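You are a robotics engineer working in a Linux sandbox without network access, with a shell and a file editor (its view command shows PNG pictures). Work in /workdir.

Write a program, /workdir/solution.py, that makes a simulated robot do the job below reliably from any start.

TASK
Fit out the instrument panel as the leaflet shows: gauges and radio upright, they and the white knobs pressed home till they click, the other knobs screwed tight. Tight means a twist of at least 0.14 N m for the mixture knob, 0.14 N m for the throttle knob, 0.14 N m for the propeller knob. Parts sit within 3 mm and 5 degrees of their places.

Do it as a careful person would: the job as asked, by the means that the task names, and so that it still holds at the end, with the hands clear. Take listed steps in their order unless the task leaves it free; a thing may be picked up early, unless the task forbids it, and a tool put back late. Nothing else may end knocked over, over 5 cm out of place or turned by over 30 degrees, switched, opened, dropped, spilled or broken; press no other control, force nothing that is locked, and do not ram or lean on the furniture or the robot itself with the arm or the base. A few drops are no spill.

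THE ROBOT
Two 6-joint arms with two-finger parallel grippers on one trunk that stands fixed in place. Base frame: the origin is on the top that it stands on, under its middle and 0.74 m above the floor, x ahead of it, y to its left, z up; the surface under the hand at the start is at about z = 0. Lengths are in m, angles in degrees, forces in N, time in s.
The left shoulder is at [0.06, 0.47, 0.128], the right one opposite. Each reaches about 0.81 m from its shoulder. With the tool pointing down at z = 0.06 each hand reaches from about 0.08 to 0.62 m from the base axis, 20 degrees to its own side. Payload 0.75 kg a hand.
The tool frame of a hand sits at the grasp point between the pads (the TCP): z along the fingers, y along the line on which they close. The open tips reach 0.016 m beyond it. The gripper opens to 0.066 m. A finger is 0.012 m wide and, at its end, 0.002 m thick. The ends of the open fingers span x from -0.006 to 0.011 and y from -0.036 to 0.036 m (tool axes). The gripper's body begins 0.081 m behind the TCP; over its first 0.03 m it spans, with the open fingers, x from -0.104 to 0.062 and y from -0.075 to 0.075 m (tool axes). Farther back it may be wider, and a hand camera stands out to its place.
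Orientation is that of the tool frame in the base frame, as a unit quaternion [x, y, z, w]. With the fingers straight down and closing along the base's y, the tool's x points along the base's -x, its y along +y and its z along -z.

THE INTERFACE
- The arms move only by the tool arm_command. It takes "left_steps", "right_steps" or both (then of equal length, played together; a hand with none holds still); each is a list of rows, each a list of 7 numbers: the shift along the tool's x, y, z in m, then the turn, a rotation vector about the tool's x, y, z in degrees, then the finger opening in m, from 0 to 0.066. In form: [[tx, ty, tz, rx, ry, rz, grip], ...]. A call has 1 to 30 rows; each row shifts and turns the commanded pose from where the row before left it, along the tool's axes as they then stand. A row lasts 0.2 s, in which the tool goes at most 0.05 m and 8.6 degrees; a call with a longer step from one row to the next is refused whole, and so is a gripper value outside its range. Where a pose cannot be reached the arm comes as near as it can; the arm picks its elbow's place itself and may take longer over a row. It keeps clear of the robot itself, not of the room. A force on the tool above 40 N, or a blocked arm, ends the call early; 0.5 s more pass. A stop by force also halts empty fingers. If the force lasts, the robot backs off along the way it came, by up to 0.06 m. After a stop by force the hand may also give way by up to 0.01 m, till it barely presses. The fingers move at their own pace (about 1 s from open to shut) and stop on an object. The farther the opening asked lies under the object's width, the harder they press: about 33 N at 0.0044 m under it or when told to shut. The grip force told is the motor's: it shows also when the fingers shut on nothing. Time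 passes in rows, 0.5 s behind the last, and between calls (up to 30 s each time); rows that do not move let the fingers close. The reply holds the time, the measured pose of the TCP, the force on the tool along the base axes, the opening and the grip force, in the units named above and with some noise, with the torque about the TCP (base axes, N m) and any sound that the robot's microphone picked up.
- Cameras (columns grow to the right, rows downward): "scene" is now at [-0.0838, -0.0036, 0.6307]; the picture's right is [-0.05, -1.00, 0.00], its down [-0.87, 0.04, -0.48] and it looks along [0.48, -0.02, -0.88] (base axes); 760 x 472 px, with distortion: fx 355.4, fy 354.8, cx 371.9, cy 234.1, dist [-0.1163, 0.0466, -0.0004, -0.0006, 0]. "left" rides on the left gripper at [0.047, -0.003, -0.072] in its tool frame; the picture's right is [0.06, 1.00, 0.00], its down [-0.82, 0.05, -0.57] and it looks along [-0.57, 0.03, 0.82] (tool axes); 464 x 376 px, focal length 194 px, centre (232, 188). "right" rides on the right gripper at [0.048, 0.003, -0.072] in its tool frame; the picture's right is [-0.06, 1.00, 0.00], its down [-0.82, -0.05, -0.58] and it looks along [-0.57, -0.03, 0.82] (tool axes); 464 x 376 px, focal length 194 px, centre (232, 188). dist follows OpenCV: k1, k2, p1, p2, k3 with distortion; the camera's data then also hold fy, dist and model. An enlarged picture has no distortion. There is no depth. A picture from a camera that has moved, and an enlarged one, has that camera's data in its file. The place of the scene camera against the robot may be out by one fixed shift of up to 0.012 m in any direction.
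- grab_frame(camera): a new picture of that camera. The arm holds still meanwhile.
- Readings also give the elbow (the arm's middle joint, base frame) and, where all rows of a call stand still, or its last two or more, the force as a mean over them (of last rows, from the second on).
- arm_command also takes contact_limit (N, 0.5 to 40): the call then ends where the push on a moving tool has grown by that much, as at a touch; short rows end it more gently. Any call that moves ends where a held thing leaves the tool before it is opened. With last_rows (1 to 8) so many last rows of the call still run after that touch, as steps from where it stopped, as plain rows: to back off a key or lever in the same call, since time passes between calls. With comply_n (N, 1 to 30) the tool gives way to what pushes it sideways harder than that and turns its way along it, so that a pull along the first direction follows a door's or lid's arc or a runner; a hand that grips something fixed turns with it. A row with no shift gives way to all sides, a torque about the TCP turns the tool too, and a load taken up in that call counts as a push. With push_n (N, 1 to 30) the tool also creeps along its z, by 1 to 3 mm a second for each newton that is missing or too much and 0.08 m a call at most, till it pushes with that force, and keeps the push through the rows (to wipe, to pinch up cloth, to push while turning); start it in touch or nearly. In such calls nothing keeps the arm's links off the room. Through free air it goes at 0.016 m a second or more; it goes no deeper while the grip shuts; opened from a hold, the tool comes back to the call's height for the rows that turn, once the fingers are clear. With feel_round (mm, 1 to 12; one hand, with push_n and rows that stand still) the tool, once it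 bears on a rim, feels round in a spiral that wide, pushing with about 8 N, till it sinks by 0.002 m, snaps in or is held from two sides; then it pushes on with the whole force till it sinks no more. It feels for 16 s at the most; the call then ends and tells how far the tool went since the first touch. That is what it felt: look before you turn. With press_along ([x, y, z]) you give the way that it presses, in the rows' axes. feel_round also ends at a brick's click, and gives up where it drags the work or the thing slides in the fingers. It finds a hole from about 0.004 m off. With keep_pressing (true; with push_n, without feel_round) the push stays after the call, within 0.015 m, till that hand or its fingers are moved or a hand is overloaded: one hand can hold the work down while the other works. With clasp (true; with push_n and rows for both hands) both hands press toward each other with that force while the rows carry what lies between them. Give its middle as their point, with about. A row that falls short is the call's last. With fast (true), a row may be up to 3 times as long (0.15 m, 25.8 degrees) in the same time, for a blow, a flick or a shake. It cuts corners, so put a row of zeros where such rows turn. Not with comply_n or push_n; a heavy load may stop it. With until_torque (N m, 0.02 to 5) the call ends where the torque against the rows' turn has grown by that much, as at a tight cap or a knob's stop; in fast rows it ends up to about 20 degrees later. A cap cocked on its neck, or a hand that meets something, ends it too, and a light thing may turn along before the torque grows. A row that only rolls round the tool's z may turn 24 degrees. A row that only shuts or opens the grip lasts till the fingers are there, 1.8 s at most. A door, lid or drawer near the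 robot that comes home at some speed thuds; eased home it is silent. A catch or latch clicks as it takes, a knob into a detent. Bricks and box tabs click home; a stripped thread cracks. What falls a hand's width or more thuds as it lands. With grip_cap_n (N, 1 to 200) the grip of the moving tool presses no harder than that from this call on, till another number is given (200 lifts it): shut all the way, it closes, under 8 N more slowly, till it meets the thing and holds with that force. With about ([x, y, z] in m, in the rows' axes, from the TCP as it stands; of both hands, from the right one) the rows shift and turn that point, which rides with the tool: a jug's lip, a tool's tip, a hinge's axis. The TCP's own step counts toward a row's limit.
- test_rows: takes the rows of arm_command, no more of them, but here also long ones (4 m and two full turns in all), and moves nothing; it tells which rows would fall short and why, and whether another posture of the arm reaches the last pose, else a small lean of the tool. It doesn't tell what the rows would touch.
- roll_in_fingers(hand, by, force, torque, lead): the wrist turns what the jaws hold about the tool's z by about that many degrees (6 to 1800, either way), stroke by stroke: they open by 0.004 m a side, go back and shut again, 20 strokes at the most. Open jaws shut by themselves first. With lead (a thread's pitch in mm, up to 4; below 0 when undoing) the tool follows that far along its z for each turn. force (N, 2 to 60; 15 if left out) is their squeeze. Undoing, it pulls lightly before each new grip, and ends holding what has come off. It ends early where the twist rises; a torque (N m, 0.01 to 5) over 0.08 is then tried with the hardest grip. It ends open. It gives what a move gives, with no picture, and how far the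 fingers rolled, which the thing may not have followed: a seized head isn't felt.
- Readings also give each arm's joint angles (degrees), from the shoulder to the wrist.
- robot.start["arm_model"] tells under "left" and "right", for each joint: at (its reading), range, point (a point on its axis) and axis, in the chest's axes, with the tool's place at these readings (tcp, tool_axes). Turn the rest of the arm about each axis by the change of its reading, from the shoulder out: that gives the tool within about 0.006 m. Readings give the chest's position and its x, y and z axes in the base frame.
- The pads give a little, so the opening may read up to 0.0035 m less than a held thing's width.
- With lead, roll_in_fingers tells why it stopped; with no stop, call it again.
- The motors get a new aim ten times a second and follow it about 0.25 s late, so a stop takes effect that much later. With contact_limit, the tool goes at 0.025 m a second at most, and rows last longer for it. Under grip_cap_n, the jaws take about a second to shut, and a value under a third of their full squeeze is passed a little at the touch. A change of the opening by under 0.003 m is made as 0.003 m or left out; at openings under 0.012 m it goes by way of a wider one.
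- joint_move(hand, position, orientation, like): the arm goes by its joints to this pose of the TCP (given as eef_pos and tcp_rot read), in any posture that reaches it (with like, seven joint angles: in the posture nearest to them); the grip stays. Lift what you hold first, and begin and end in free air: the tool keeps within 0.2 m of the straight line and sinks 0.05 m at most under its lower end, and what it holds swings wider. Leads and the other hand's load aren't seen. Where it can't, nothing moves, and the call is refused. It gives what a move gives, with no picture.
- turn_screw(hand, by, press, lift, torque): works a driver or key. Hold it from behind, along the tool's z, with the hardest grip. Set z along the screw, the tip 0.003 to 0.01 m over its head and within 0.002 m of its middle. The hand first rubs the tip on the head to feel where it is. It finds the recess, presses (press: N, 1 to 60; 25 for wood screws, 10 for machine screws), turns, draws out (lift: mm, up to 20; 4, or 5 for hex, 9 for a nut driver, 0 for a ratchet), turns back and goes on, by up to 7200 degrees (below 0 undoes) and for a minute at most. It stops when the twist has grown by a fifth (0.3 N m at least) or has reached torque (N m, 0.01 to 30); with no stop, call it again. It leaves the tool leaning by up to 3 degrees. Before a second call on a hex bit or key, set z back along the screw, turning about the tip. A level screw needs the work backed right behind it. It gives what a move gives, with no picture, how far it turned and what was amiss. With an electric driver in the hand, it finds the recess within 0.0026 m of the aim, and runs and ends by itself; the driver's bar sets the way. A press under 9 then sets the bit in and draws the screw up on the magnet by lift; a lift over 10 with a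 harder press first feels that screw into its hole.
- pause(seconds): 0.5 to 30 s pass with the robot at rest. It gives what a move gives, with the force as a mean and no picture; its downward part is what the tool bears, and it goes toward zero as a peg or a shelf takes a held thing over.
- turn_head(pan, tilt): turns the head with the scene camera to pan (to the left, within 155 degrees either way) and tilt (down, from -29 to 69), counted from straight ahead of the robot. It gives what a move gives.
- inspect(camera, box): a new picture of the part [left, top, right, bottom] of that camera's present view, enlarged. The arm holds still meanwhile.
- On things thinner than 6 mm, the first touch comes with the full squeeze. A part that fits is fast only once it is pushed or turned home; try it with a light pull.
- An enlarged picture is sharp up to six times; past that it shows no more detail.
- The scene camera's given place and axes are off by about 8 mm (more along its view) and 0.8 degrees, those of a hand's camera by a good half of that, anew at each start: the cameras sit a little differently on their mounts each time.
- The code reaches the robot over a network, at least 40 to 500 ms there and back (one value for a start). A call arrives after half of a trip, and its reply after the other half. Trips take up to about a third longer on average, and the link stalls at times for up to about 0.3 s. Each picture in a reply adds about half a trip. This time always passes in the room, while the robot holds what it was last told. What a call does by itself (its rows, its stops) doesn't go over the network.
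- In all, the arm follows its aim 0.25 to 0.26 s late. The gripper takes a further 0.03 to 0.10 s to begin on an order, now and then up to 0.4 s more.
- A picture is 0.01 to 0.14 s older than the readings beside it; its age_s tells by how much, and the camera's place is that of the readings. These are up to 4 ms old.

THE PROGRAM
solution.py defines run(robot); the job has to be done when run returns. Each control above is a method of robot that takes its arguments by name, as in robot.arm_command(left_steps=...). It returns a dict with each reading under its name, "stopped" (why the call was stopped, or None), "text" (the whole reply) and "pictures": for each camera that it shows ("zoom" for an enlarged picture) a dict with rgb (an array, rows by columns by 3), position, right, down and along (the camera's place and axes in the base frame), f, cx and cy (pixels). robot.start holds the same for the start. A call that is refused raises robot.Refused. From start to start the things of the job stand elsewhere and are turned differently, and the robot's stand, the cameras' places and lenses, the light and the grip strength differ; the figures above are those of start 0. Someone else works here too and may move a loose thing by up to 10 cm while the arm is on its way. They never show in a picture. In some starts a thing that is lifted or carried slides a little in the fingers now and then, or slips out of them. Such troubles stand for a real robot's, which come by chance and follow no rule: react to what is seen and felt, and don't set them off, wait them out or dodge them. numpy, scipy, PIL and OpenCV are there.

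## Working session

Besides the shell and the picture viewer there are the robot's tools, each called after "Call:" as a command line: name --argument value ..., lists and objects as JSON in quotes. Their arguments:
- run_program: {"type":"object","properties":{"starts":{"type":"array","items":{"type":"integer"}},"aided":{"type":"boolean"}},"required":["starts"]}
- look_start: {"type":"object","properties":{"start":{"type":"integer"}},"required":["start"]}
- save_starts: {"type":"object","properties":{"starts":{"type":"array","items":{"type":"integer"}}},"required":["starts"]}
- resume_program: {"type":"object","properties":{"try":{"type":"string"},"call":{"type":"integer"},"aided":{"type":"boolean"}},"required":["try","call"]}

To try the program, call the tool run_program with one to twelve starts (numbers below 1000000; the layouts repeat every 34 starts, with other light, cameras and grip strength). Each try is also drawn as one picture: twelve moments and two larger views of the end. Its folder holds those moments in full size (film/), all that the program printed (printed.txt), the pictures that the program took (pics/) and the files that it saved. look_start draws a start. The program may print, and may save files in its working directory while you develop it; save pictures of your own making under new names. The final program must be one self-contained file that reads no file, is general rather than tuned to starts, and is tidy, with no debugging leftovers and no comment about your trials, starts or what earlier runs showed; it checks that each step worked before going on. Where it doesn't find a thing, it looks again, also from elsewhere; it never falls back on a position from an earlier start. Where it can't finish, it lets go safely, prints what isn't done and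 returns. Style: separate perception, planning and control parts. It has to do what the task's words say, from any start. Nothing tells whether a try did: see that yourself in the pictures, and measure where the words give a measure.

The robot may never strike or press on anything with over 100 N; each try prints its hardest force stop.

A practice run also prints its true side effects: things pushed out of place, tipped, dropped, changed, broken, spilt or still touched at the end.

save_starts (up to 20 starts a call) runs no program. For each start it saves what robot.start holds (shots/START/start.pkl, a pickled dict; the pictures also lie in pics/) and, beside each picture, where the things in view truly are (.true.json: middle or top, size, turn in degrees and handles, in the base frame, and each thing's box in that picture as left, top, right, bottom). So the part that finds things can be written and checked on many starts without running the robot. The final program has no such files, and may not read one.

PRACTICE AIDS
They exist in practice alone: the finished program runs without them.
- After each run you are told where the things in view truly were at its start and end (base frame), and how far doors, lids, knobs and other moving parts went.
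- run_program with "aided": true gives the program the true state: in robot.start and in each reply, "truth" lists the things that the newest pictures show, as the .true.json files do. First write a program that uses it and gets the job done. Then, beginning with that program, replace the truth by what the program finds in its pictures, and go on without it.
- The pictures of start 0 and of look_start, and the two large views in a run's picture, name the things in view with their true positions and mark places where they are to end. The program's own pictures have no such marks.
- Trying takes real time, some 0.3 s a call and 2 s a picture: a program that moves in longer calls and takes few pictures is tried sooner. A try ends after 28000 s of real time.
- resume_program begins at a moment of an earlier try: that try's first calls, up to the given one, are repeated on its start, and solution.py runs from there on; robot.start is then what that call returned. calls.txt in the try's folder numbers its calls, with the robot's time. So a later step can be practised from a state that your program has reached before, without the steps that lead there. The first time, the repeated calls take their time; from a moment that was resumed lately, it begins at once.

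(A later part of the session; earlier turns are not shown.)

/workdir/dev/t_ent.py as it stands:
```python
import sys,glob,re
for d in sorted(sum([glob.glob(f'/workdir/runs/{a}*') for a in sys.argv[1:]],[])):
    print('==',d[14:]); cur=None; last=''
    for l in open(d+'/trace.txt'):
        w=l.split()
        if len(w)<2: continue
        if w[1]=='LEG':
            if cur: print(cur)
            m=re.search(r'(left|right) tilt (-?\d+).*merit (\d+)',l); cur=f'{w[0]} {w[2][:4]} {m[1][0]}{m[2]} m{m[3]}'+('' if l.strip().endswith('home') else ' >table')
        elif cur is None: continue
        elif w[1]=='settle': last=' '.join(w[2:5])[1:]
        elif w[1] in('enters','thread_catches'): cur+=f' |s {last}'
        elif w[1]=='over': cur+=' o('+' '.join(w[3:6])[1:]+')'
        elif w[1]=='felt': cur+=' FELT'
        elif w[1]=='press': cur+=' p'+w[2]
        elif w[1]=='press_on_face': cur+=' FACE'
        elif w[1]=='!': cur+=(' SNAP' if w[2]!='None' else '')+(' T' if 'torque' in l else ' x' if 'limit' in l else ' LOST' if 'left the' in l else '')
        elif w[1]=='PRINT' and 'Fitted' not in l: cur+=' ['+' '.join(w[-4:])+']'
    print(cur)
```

```bash
cd /workdir/dev; python3 t_ent.py 023 | grep -v -E "^[0-9]+ .{4} [lr]-?[0-9]+ m[0-9]+ (>table|\|s [-0-9. ]+ (x )?o\([-0-9. ]+\)( p10| p17| p24| SNAP| T)+)$" | cut -c1-330
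```

```text
== 023_start1
206 head l-24 m22 |s 0.0 0.0 -1.0 o(0.2 -0.3 24.6) p10 p17 x p24 FACE SNAP
351 volu r0 m28 |s 0.1 -0.2 -0.5 o(0.5 -0.4 6.6) FELT o(0.5 -0.6 0.5) p10 p17 p24 FACE SNAP p17
497 prop r12 m20 >table [round the propeller knob]
== 023_start12
74 hori l0 m27 |s 0.1 -0.6 -0.3 o(0.4 -0.3 28.3) p10 p17 SNAP x p24
251 radi r-12 m24 |s 0.1 0.0 0.2 o(-0.6 0.4 22.9) p10 p17 x p24 FACE x p17 p25 x p33 x p41 x p48 FACE x p17 p25 x p33 x p41 x p48 FACE x p17 p25 x p33 x p41 x p48 FACE x p17 p25 x p33 x p41 x p48 [does not click home] [does not click home]
365 volu l0 m23 x x x |s 7.1 7.2 12.1 x o(6.9 9.8 28.2) o(6.9 9.7 28.3) [swung in the fingers]
406 volu l0 m19 x x x x |s 7.6 3.1 17.2 x o(9.0 3.0 27.2) o(9.0 2.9 27.2)
== 023_start19
36 airs l-24 m23 |s -0.0 -0.3 -0.3 o(-0.6 0.5 13.6) p10 p17 SNAP x p24
84 hori l35 m21 |s 0.2 0.4 -0.6 o(0.4 -0.5 31.8) FELT o(-0.3 -0.4 0.8) p10 p17 x p24 FACE SNAP p17
180 turn l-12 m25 |s 0.5 -0.6 0.4 o(0.9 -1.7 24.5) FELT o(-0.7 4.0 19.8) |s -0.3 0.7 -0.9 o(0.0 0.0 22.6) SNAP FELT o(-0.3 0.2 -0.4)
236 head l24 m23 |s -0.3 -0.2 -0.2 o(0.3 -0.3 28.6) FELT o(-0.2 0.3 1.0) p10 p17 p24 FACE p17 SNAP p25
332 radi r-12 m11 >table x x x [get round the radio]
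347 radi r12 m13 >table x x [get round the radio]
362 radi r-12 m13 >table x [get round the radio]
419 radi r12 m25 |s 0.1 0.5 0.8 o(-0.2 -0.4 19.5) p10 p17 p24 x FACE SNAP p17
465 volu r0 m28 |s -0.3 0.0 0.6 o(-0.0 -0.0 6.9) FELT o(-0.1 -0.3 0.8) p10 p17 p24 FACE p17 SNAP x p25
616 prop r0 m31 |s 0.2 0.3 0.2 x x o(0.2 1.2 -0.7) T T T T T T T T T
== 023_start22
38 airs l-12 m25 |s 0.2 0.0 -1.1 o(-0.6 0.8 14.7) p10 p17 p24 FACE SNAP p17
== 023_start26
36 airs l0 m27 LOST [the hand expects it]
97 hori l-12 m25 |s 0.2 0.3 0.6 o(0.1 -0.8 32.3) FELT o(0.1 -1.3 0.9) p10 p17 p24 FACE SNAP x p17
141 alti l24 m20 [the hand expects it]
270 clim l-24 m23 |s 0.1 -0.3 -0.3 o(0.2 0.3 11.6) p10 SNAP x p17
326 radi r12 m24 |s 0.1 0.3 0.1 o(0.2 2.3 22.6) p10 p17 x p24 FACE p17 p25 x p33 x p41 x p48 FACE p17 x p25 x p33 x p41 x p48 FACE p17 x p25 p33 x p41 x p48 FACE p17 x p25 x p33 x p41 x p48 [does not click home] [does not click home]
425 volu r0 m20 x x x |s 8.4 -2.5 18.6 x o(8.1 -3.1 31.8) o(8.1 -3.2 31.9) x x x |s -3.2 7.1 12.7 o(-4.0 8.9 29.0) o(-4.1 9.0 29.2) [swung in the fingers]
485 volu l0 m20 x x x |s -9.0 -4.7 15.2 x o(-9.5 -4.5 26.8) o(-9.6 -4.5 26.9) x x |s -0.4 0.9 9.0 o(0.4 -3.0 22.2) o(0.4 -2.8 22.2) x x |s 0.6 1.1 10.2 o(1.6 1.1 25.4) o(1.6 0.9 25.3) x x |s 1.2 0.6 10.2 o(1.2 0.5 25.1) o(1.2 0.6 25.2) x |s -0.4 1.1 9.2 x o(-0.7 2.0 23.7) o(-0.7 2.5 23.9) x x x |s 2.0 7.1 9.3 o(2.8 5.0 24.5) o(2
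612 volu r0 m19 x x |s -2.1 7.8 10.8 o(-2.7 10.8 24.5) o(-2.4 11.0 22.3) [swung in the fingers]
661 volu r-24 m16 >table x x
683 volu r0 m16 x x x |s 7.6 -1.8 13.8 o(8.6 0.5 25.2) o(8.6 0.4 25.3) x x x |s -4.6 8.7 12.1 o(-4.8 9.2 28.5) o(-4.8 9.3 28.6) [swung in the fingers]
745 volu l0 m19 x x |s -4.4 -4.6 6.7 o(-4.6 -7.6 22.5) o(-4.6 -7.9 23.1) [swung in the fingers]
788 volu l0 m17 x x |s 5.7 -2.6 12.8 x o(8.9 -10.9 22.4) o(9.1 -10.9 22.4) [swung in the fingers]
829 volu l0 m16 [swung in the fingers]
855 volu r0 m15 [the hand expects it] [nowhere to be seen] [nowhere to be seen] [nowhere to be seen] [nowhere to be seen] [nowhere to be seen]
1092 tuni r0 m19 [the hand expects it] [nowhere to be seen] [nowhere to be seen] [nowhere to be seen] [nowhere to be seen] x x [nowhere to be seen] [nowhere to be seen] [nowhere to be seen]
== 023_start3
120 alti r-24 m23 |s 1.0 1.7 1.1 o(0.1 -1.1 20.0) p10 p17 p24 FACE p17 SNAP p25
173 turn l-12 m25 |s 0.2 -0.9 0.6 o(0.1 0.3 16.0) p10 p17 p24 FACE p17 SNAP p25
227 head l24 m23 [the hand expects it]
245 head l24 m23 |s 2.5 -0.2 3.3 o(-0.5 -0.2 29.9) FELT o(-0.6 0.0 1.7) p10 p17 x p24 FACE p17 SNAP x p25
338 clim r-24 m23 |s 0.0 0.1 0.9 o(0.1 -0.1 17.0) FELT o(-2.7 0.7 7.2) p10 p17 SNAP p24
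419 radi r0 m27 SNAP LOST [now the measured one]
716 thro r0 m31 |s -0.0 -0.1 -1.1 o(0.6 0.6 -2.2) LOST x [hold the throttle knob] [hold the throttle knob]
== 023_start5
36 airs l-24 m21 LOST [hold the airspeed gauge]
80 airs l-24 m21 LOST [hold the airspeed gauge]
177 alti l-12 m25 |s 0.4 -0.4 -3.1 o(-0.4 0.1 19.7) p10 p17 SNAP x p24
324 radi r-12 m25 |s -0.2 -0.0 -0.5 o(-0.0 0.8 22.2) p10 p17 p24 FACE SNAP p17
585 thro r0 m31 |s -0.1 0.3 0.7 o(-0.6 -0.3 -2.3) LOST T T T
== 023_start9
97 alti r-12 m25 LOST [the hand expects it]
225 clim l-24 m23 |s -0.1 -0.4 0.1 o(-0.0 -0.2 14.0) p10 x p17 x p24 FACE p17 SNAP p25
292 radi r0 m25 |s 0.0 -0.1 -0.7 o(0.2 -0.2 22.2) p10 p17 SNAP x p24
319 volu r0 m27 |s 0.1 0.5 -0.4 o(0.4 0.6 8.0) SNAP FELT o(0.6 0.2 0.5)
391 tuni r0 m27 |s -0.6 -0.7 -0.9 o(-0.2 1.0 8.0) SNAP FELT o(-0.3 0.6 0.4)
```

```bash
cd /workdir/dev; awk '$1>=251 && $1<=300' ../runs/023_start12/trace.txt | cut -c1-190; echo; awk '$1>=340 && $1<=366' ../runs/023_start26/trace.txt | cut -c1-190
```

```text
 251   LEG radio right tilt -12 w 0.034 merit 24 (380 -221 36.0 y90 l0.0) -> (197 96 61.0 y-90 l0.0) home
 251     pick_up
 253       travel right (380 -220 106.8 y-90 l12.0) [0.4 -1.3 0.4 0.1 -0.2 -0.0]
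 254       measure radio 19.0/19.0 (381 -227 35.6 y90 l0.0) moved [0.7 -6.3 -0.4 -0.0 -0.0 0.3]
 256       measure radio 19.0/19.0 (381 -227 35.8 y90 l0.1) moved [0.3 -0.1 0.2 0.0 -0.1 0.0]
 260       settle [0.7 -0.6 -0.1 0.1 0.3 0.2]
 261       grip 0 -> 0.0329
 262       measure radio 17.3/17.5 (383 -227 35.6 y90 l0.3) moved [0.8 -0.1 -0.2 0.1 -0.0 0.1]
 264       measure radio 17.3/17.5 (382 -228 96.4 y90 l0.2) moved [0.0 -0.0 0.5 -0.0 -0.0 0.0]
 264     snap_in
 264     carry_over
 265       travel right (197 95 117.6 y91 l11.9) [-2.0 0.1 -2.0 -0.4 -0.1 0.0]
 266       measure radio 16.2/17.5 (195 96 105.5 y-90 l0.2) moved [0.4 0.0 0.5 0.2 0.2 0.1]
 266     line_up
 268       panel [0.0 0.0 0.0 0.0 0.0 0.0]
 269       settle [0.1 0.0 0.2 0.2 0.0 -0.4]
 270       measure radio 16.1/17.5 (197 95 91.2 y-90 l0.3) moved [-0.2 -0.3 -0.0 0.1 0.0 0.2]
 270     enters
 272       measure radio 15.3/17.5 (196 96 83.9 y-90 l0.6) moved [0.0 0.1 0.4 0.1 0.0 0.1]
 272       over home [-0.6 0.4 22.9 0.6 -0.2 0.1]
 273     press_till_click
 274       press 10 [ 6. 25. 22.] (196 93 86.9 y91 l12.3)
 275       press 17 [ 6. 22. 23.] (196 93 86.9 y91 l12.3)
 276       ! None stopped in row 1 (right hand): the force on the tool passed its limit at 40 N 
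 276       press 24 [ -4. -14.  -5.] (196 93 86.8 y91 l12.3)
 276     let_go
 277       grip 0.048 -> 0.0481
 279     sits_home
 280       panel [0.0 0.0 0.0 0.0 0.0 0.0]
 281       measure radio 13.2/16.1 (196 91 74.6 y-90 l11.6) moved [-0.5 -4.1 13.6 11.6 0.7 0.0]
 281     press_on_face
 282       travel right (270 -500 300.0 y0 l0.0) [-1.9 -0.5 -0.6 -0.3 0.4 -0.1]
 283       travel left (198 93 107.0 y-60 l0.0) [0.8 0.6 -2.6 -0.0 0.5 0.4]
 284       panel [0.2 0.2 0.1 -0.0 0.0 -0.0]
 286       settle [-0.1 0.1 -1.0 0.5 0.2 0.0]
 287       ! None stopped in row 6 (left hand): the force on the tool passed its limit at 47 N 
 287     press_till_click
 288       press 17 [ 4. -7. 16.] (197 94 94.4 y-60 l1.2)
 289       press 25 [ 10. -16.  29.] (197 94 94.4 y-60 l1.3)
 290       ! None stopped in row 1 (left hand): the force on the tool passed its limit at 40 N 
 290       press 33 [ 0.  2. -1.] (198 94 94.4 y-60 l1.6)
 291       ! None stopped in row 1 (left hand): the force on the tool passed its limit at 46 N 
 291       press 41 [-1.  1.  1.] (197 94 94.4 y-60 l1.6)
 292       ! None stopped in row 2 (left hand): the force on the tool passed its limit at 47 N 
 292       press 48 [-2.  3.  0.] (198 94 94.4 y-59 l2.1)
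 294       grip 0.04 -> 0.04
 295     sits_home
 296       panel [-0.1 0.4 -0.3 0.0 0.0 0.0]
 297       measure radio 16.0/18.7 (197 91 73.9 y-90 l10.4) moved [0.4 -5.1 13.1 10.4 -0.3 -0.1]
 297     press_on_face
 298       travel left (197 93 107.0 y-90 l0.0) [-1.2 0.0 -0.8 0.3 -0.0 0.1]
 299       panel [0.0 0.0 0.0 0.0 0.0 0.0]

 341       panel [-0.5 0.0 -0.0 0.0 0.0 0.0]
 343       settle [0.1 0.3 0.1 -0.3 -0.2 -0.1]
 344       measure radio 17.3/17.6 (222 -8 91.0 y-89 l0.3) moved [-0.3 0.1 -0.1 0.1 -0.1 0.0]
 344     enters
 346       measure radio 16.9/17.5 (223 -6 83.7 y-90 l4.0) moved [-0.2 0.2 -0.0 2.9 0.2 0.0]
 346       over home [0.2 2.3 22.6 3.9 -0.7 -0.4]
 347     press_till_click
 348       press 10 [ 8. 16. 20.] (223 -12 84.7 y-89 l11.3)
 349       press 17 [10. 21. 25.] (223 -13 84.4 y-89 l11.3)
 350       ! None stopped in row 1 (right hand): the force on the tool passed its limit at 40 N 
 350       press 24 [-3. -9. -3.] (223 -16 82.0 y-89 l10.7)
 350     let_go
 351       grip 0.048 -> 0.0481
 353     sits_home
 354       panel [-0.2 0.0 -0.1 -0.0 0.0 0.0]
 355       measure radio 15.6/19.0 (223 -11 74.1 y-89 l14.3) moved [0.0 -2.7 13.1 14.3 0.4 0.0]
 355     press_on_face
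 356       travel right (225 -6 107.0 y60 l0.0) [1.0 -1.2 -1.4 -0.4 -0.3 -0.1]
 357       panel [-0.3 0.4 0.4 0.0 0.0 -0.0]
 360       settle [-0.2 -0.3 0.4 -0.5 0.3 0.3]
 361     press_till_click
 362       press 17 [ 8. 19. 27.] (224 -6 92.4 y59 l1.2)
 363       press 25 [ 5.  7. 29.] (224 -6 92.4 y59 l1.8)
 364       ! None stopped in row 1 (right hand): the force on the tool passed its limit at 40 N 
 364       press 33 [3. 7. 3.] (225 -6 92.5 y59 l1.9)
 365       ! None stopped in row 2 (right hand): the force on the tool passed its limit at 44 N 
 365       press 41 [2. 4. 3.] (224 -7 91.9 y59 l2.4)
 366       ! None stopped in row 2 (right hand): the force on the tool passed its limit at 50 N 
 366       press 48 [2. 5. 3.] (224 -7 91.9 y59 l2.6)
```

```bash
cd /workdir/dev; f(){ awk -v a=$2 -v b=$3 '$1>=a && $1<=b' ../runs/023_start$1/trace.txt | grep -v "found" | cut -c1-150; grep "found $4" ../runs/023_start$1/trace.txt | head -4| cut -c1-150; echo; }; f 5 44 60 airs;  f 5 88 100 airs; f 9 104 113 alti; f 26 44 54 airs; f 26 141 152 alti; f 3 227 238 head; f 3 427 437 radio
```

```text
  44       grip 0 -> 0.053
  45       measure airspeed gauge 11.0/11.0 (457 25 32.1 y6 l0.1) moved [-0.4 -0.1 -0.3 -0.1 0.3 0.1]
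  46       ! None stopped in row 4 (left hand): the held thing left the tool
  47     give_up
  49       grip 0.066 -> 0.066
  51 PRINT Trouble: the fingers do not hold the airspeed gauge
  51   survey
  52       travel left (270 500 300.0 y0 l0.0) [1.2 -0.0 -1.4 -0.4 0.0 -0.3]
  60   LEG airspeed gauge right tilt -24 w 0.054 merit 19 (444 26 33.3 y23 l0.1) -> (480 0 33.0 y30 l0.0) 
  60     pick_up
  15     found airspeed gauge (454 24 33.2 y7 l0.0) truth ([0.463, 0.02, 0.017], 7.0)
  60     found airspeed gauge (444 26 33.3 y23 l0.1) truth ([0.452, 0.022, 0.017], 23.0)
 106     found airspeed gauge (479 26 33.2 y45 l0.1) truth ([0.488, 0.022, 0.017], 45.0)

  89       settle [0.3 -0.9 2.6 -0.2 -0.1 0.1]
  90       grip 0 -> 0.053
  91       measure airspeed gauge 11.0/11.0 (483 3 31.6 y30 l0.2) moved [-0.1 -0.5 -0.1 0.0 -0.2 0.2]
  92       ! None stopped in row 4 (left hand): the held thing left the tool
  93     give_up
  95       grip 0.066 -> 0.066
  97 PRINT Trouble: the fingers do not hold the airspeed gauge
  97   survey
  98       travel left (270 500 300.0 y0 l0.0) [1.0 0.2 -1.0 0.1 0.2 0.1]
  15     found airspeed gauge (454 24 33.2 y7 l0.0) truth ([0.463, 0.02, 0.017], 7.0)
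  60     found airspeed gauge (444 26 33.3 y23 l0.1) truth ([0.452, 0.022, 0.017], 23.0)
 106     found airspeed gauge (479 26 33.2 y45 l0.1) truth ([0.488, 0.022, 0.017], 45.0)

 104       grip 0 -> 0.053
 105       measure altitude gauge 10.0/10.0 (456 -48 37.0 y-114 l0.2) moved [0.4 0.8 2.6 -0.1 0.2 0.1]
 107       measure altitude gauge 0.0/10.0 (457 -49 96.8 y-114 l0.5) moved [0.0 0.0 0.0 0.0 0.0 0.0]
 107     give_up
 108       ! None stopped in row 1 (right hand): the held thing left the tool
 109       grip 0.066 -> 0.0659
 111 PRINT Trouble: the altitude gauge is not where the hand expects it
 111   survey
 112       travel right (270 -500 300.0 y0 l0.0) [-0.4 -1.0 -0.6 -0.3 -0.0 -0.2]
  15     found altitude gauge (456 -47 39.0 y-114 l0.0) truth ([0.474, -0.049, 0.02], -115.0)
 120     found altitude gauge (457 -51 38.9 y-113 l0.0) truth ([0.475, -0.052, 0.02], -113.0)

  44       settle [0.3 0.1 -0.1 0.6 -0.2 0.2]
  45       grip 0 -> 0.053
  46       measure airspeed gauge 11.0/11.0 (157 194 33.9 y-26 l0.2) moved [0.1 0.4 -0.4 -0.1 0.0 0.2]
  48       measure airspeed gauge 1.0/12.0 (155 196 83.2 y-27 l14.8) moved [-2.9 2.3 -8.0 -6.6 -13.5 -0.9]
  48     give_up
  49       ! None stopped in row 1 (left hand): the held thing left the tool
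  50       grip 0.066 -> 0.0657
  52 PRINT Trouble: the airspeed gauge is not where the hand expects it
  52   survey
  53       travel left (270 500 300.0 y0 l0.0) [2.3 -3.8 -0.8 -0.4 0.0 -0.1]
  15     found airspeed gauge (156 194 33.3 y-27 l0.0) truth ([0.148, 0.195, 0.017], -28.0)
  61     found airspeed gauge (154 188 33.3 y-24 l0.0) truth ([0.146, 0.19, 0.017], -25.0)

 141       measure horizon gauge 12.0/12.0 (377 -7 61.6 y-89 l0.3) moved [0.2 0.0 -0.5 -0.1 0.2 -0.2]
 141 PRINT Fitted the horizon gauge
 141 PART altitude gauge call 141 t=237 real 338
 141   LEG altitude gauge left tilt 24 w 0.054 merit 20 (429 177 39.3 y-177 l0.1) -> (378 -82 62.5 y-89 l0.0) home
 141     pick_up
 142       travel right (270 -500 300.0 y0 l0.0) [1.8 -2.0 2.4 -0.3 0.5 0.4]
 143       travel left (438 178 105.7 y3 l23.9) [-2.4 -1.3 -5.1 0.0 1.0 -0.6]
 144       measure altitude gauge 12.0/12.0 (439 171 38.7 y-177 l0.1) moved [10.0 -6.1 -0.7 0.0 -0.0 0.1]
 146       measure altitude gauge 0.0/12.0 (439 171 38.7 y-177 l0.1) moved [0.0 0.0 0.0 0.0 0.0 0.0]
 146     give_up
 148       grip 0.066 -> 0.066
 150 PRINT Trouble: the altitude gauge is not where the hand expects it
 150   survey
 151       travel left (270 500 300.0 y0 l0.0) [1.1 1.9 -1.5 0.2 -0.0 0.3]
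  15     found altitude gauge (429 177 39.3 y-177 l0.1) truth ([0.422, 0.175, 0.02], -178.0)
  61     found altitude gauge (429 177 39.3 y-177 l0.1) truth ([0.422, 0.175, 0.02], -178.0)
 159     found altitude gauge (476 137 39.2 y-177 l0.1) truth ([0.468, 0.134, 0.02], -177.0)

 227       measure turn gauge 10.0/10.0 (279 -48 62.6 y-91 l0.7) moved [0.6 0.0 0.1 -0.1 0.7 0.4]
 227 PRINT Fitted the turn gauge
 227 PART heading gauge call 227 t=316 real 386
 227   LEG heading gauge left tilt 24 w 0.054 merit 23 (128 161 42.0 y-136 l0.0) -> (277 -124 62.5 y-91 l0.0) home
 227     pick_up
 228       travel right (270 -500 300.0 y0 l0.0) [-0.0 1.6 0.3 -0.1 0.2 0.2]
 229       travel left (135 168 108.4 y44 l24.0) [1.5 0.5 -1.2 0.3 0.0 0.2]
 230       measure heading gauge 12.0/12.0 (128 161 41.6 y-136 l0.0) moved [-0.4 -0.1 -0.4 -0.0 0.0 -0.1]
 232       measure heading gauge 0.0/12.0 (128 161 41.6 y-136 l0.0) moved [0.0 0.0 0.0 0.0 0.0 0.0]
 232     give_up
 234       grip 0.066 -> 0.066
 236 PRINT Trouble: the heading gauge is not where the hand expects it
 236   survey
 237       travel left (270 500 300.0 y0 l0.0) [-1.6 1.2 -0.8 -0.1 -0.2 0.3]
  15     found heading gauge (128 161 42.0 y-136 l0.0) truth ([0.135, 0.175, 0.021], -135.0)
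 245     found heading gauge (196 211 42.1 y-139 l0.0) truth ([0.202, 0.226, 0.021], -138.0)

 427       settle [-0.4 0.2 -0.4 0.0 0.7 -0.1]
 428       grip 0 -> 0.033
 429       measure radio 16.9/17.0 (241 -635 32.9 y-0 l0.7) moved [-0.4 0.4 0.1 -0.6 0.2 -0.0]
 431       measure radio 16.8/16.9 (241 -637 91.7 y-0 l1.2) moved [0.3 0.2 0.8 0.0 0.0 0.1]
 431     snap_in
 431     carry_over
 432       ! thud stopped in row 15 (right hand): the held thing left the tool
 432     give_up
 433       grip 0.048 -> 0.0476
 435 PRINT Trouble: the right arm was stopped: stopped in row 15 (right hand): the held thing left the tool; the commanded pose is now the measured on
 435   survey
 436       travel right (270 -500 300.0 y0 l0.0) [-1.0 -1.8 0.1 -0.1 0.0 -0.3]
  15     found radio (242 -636 18.1 y58 l80.5) truth ([0.251, -0.615, 0.016], 58.0)
 245     found radio (242 -636 18.1 y58 l80.5) truth ([0.251, -0.615, 0.016], 58.0)
 444     found radio (288 -513 35.7 y86 l0.0) truth ([0.306, -0.498, 0.023], 87.0)
```

```bash
cd /workdir/dev; f(){ awk -v a=$2 -v b=$3 '$1>=a && $1<=b' ../runs/023_start$1/trace.txt | grep -v "found" | cut -c1-170; echo; }; f 3 760 781; f 5 636 662; f 19 684 720
```

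```text
 760       grip 0.0387 -> 0.0388
 761       twist -160 -> -159.1 {} (351 -290 104.6 y-170 l0.4)
 763       settle [-0.4 0.6 -0.9 0.3 -0.7 0.0]
 764       grip 0 -> 0.0269
 765       twist 160 -> 158.7 {'until_torque': 0.12} (350 -290 97.8 y-128 l0.9)
 766       grip 0.0387 -> 0.0388
 767       twist -160 -> -158.8 {} (348 -292 96.3 y-171 l0.7)
 769       settle [1.1 1.2 2.2 0.4 -1.0 0.0]
 770       grip 0 -> 0.0265
 771       ! None stopped in row 7 (right hand): the held thing left the tool
 771       twist 160 -> -17.4 {'until_torque': 0.12} (349 -305 101.0 y47 l2.3)
 772       grip 0.0387 -> 0.0381
 773       twist -17 -> -17.7 {} (355 -316 101.6 y47 l3.3)
 774       ! None stopped in row 8 (right hand): the force on the tool passed its limit at 41 N 
 775       settle [1.5 -23.7 4.0 -6.2 -3.4 0.1]
 776       grip 0 -> 0.0
 776     give_up
 778       grip 0.0417 -> 0.0418
 780 PRINT Trouble: the fingers do not hold the throttle knob
 780 PRINT Not done: the throttle knob: the fingers do not hold the throttle knob
 781       travel right (270 -500 300.0 y0 l0.0) [0.8 0.1 -0.3 0.2 0.2 -0.0]
 781 END t=1163 real 1176

 636       grip 0 -> 0.0258
 637       twist 160 -> 159.5 {'until_torque': 0.12} (357 -67 102.4 y-107 l2.2)
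 638       grip 0.0387 -> 0.0388
 639       twist -160 -> -159.6 {} (359 -68 102.7 y-148 l2.4)
 640       settle [0.6 -0.2 0.5 0.3 -2.2 0.6]
 641       grip 0 -> 0.0262
 642       ! None stopped in row 14 (right hand): the torque grew by the amount asked
 642       twist 160 -> 145.0 {'until_torque': 0.12} (356 -67 99.6 y-92 l2.4)
 643       grip 0.0387 -> 0.0386
 644       twist 120 -> 119.0 {} (356 -67 99.4 y-66 l2.4)
 644       settle [-0.9 0.6 0.1 0.0 -2.4 0.0]
 645       grip 0 -> 0.0256
 646       twist 133 -> 130.0 {'until_torque': 0.3} (356 -67 99.2 y-77 l2.3)
 647       grip 0.0387 -> 0.0384
 648       twist -160 -> -161.2 {} (356 -68 99.1 y-146 l2.2)
 650       settle [0.0 -0.6 0.5 0.1 -2.3 0.3]
 651       grip 0 -> 0.026
 652       ! None stopped in row 2 (right hand): the torque grew by the amount asked
 652       twist 160 -> -153.9 {'until_torque': 0.12} (361 -66 100.0 y-153 l3.3)
 653       grip 0.0387 -> 0.0388
 654       twist -154 -> -155.4 {} (360 -67 99.7 y-152 l2.8)
 656       settle [-1.1 -1.5 0.8 -0.4 -2.2 0.2]
 657       grip 0 -> 0.0256
 658       ! None stopped in row 11 (right hand): the torque grew by the amount asked
 658       twist -141 -> -152.5 {'until_torque': 0.3} (357 -68 100.0 y-154 l2.5)
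 658     let_go
 659       grip 0.0417 -> 0.0416
 661 PRINT Fitted the throttle knob
 662       travel right (270 -500 300.0 y0 l0.0) [-1.2 0.2 -1.3 0.1 0.8 -0.1]
 662 END t=949 real 1017

 685       settle [-0.0 0.8 0.2 0.1 -1.2 -0.0]
 686       grip 0 -> 0.0266
 687       ! None stopped in row 2 (right hand): the torque grew by the amount asked
 687       twist 160 -> -153.8 {'until_torque': 0.12} (290 -274 99.0 y-164 l0.8)
 688       grip 0.0387 -> 0.0388
 689       twist -154 -> -154.9 {} (290 -275 99.0 y-162 l0.8)
 689       settle [-1.1 -0.4 -0.7 -0.1 -0.8 -0.0]
 690       grip 0 -> 0.0262
 691       twist -141 -> -143.1 {'until_torque': 0.3} (290 -274 99.0 y-174 l1.1)
 692       grip 0.0387 -> 0.0385
 693       twist -160 -> -160.3 {} (290 -275 99.1 y-157 l1.0)
 693       settle [-1.1 -0.3 -0.5 -0.4 -0.9 -0.0]
 694       grip 0 -> 0.0262
 695       ! None stopped in row 2 (right hand): the torque grew by the amount asked
 695       twist 160 -> -156.1 {'until_torque': 0.12} (290 -274 99.2 y-161 l0.9)
 696       grip 0.0387 -> 0.0388
 697       twist -156 -> -157.6 {} (291 -275 99.2 y-160 l0.9)
 697       settle [-1.0 -0.3 -0.5 -0.2 -0.9 -0.0]
 698       grip 0 -> 0.0266
 699       twist -144 -> -146.9 {'until_torque': 0.3} (290 -274 99.2 y-170 l0.8)
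 700       grip 0.0387 -> 0.0385
 701       twist -160 -> -161.4 {} (290 -274 99.2 y-156 l0.9)
 701       settle [-1.1 -0.2 -0.5 -0.3 -0.9 0.0]
 702       grip 0 -> 0.0262
 703       ! None stopped in row 2 (right hand): the torque grew by the amount asked
 703       twist 160 -> -155.7 {'until_torque': 0.12} (290 -274 99.1 y-161 l0.9)
 704       grip 0.0387 -> 0.0388
 705       twist -156 -> -157.4 {} (291 -275 99.2 y-160 l0.7)
 705       settle [-0.9 -0.3 -0.4 -0.1 -0.7 -0.0]
 706       grip 0 -> 0.0266
 707       twist -143 -> -146.4 {'until_torque': 0.3} (290 -274 99.2 y-171 l0.8)
 708       grip 0.0387 -> 0.0385
 709       twist -160 -> -160.9 {} (291 -274 99.2 y-156 l0.8)
 709       settle [-0.9 -0.1 -0.4 -0.3 -0.8 0.0]
 710       grip 0 -> 0.0259
 711       ! None stopped in row 2 (right hand): the torque grew by the amount asked
 711       twist 160 -> -156.2 {'until_torque': 0.12} (291 -274 99.2 y-161 l0.8)
 712       grip 0.0387 -> 0.0388
 713       twist -156 -> -158.2 {} (291 -274 99.2 y-159 l0.8)
 713       settle [-0.7 -0.2 -0.4 -0.2 -0.8 0.0]
 714       grip 0 -> 0.0266
 715       twist -144 -> -147.3 {'until_torque': 0.3} (291 -274 99.2 y-170 l0.8)
 716       grip 0.0387 -> 0.0385
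 717       twist -160 -> -161.3 {} (291 -274 99.2 y-156 l0.7)
 717       settle [-0.8 -0.0 -0.4 -0.3 -0.7 -0.0]
 718       grip 0 -> 0.0259
 719       ! None stopped in row 3 (right hand): the torque grew by the amount asked
 719       twist 160 -> -153.5 {'until_torque': 0.12} (291 -274 99.3 y-164 l0.9)
 720       grip 0.0387 -> 0.0388
```

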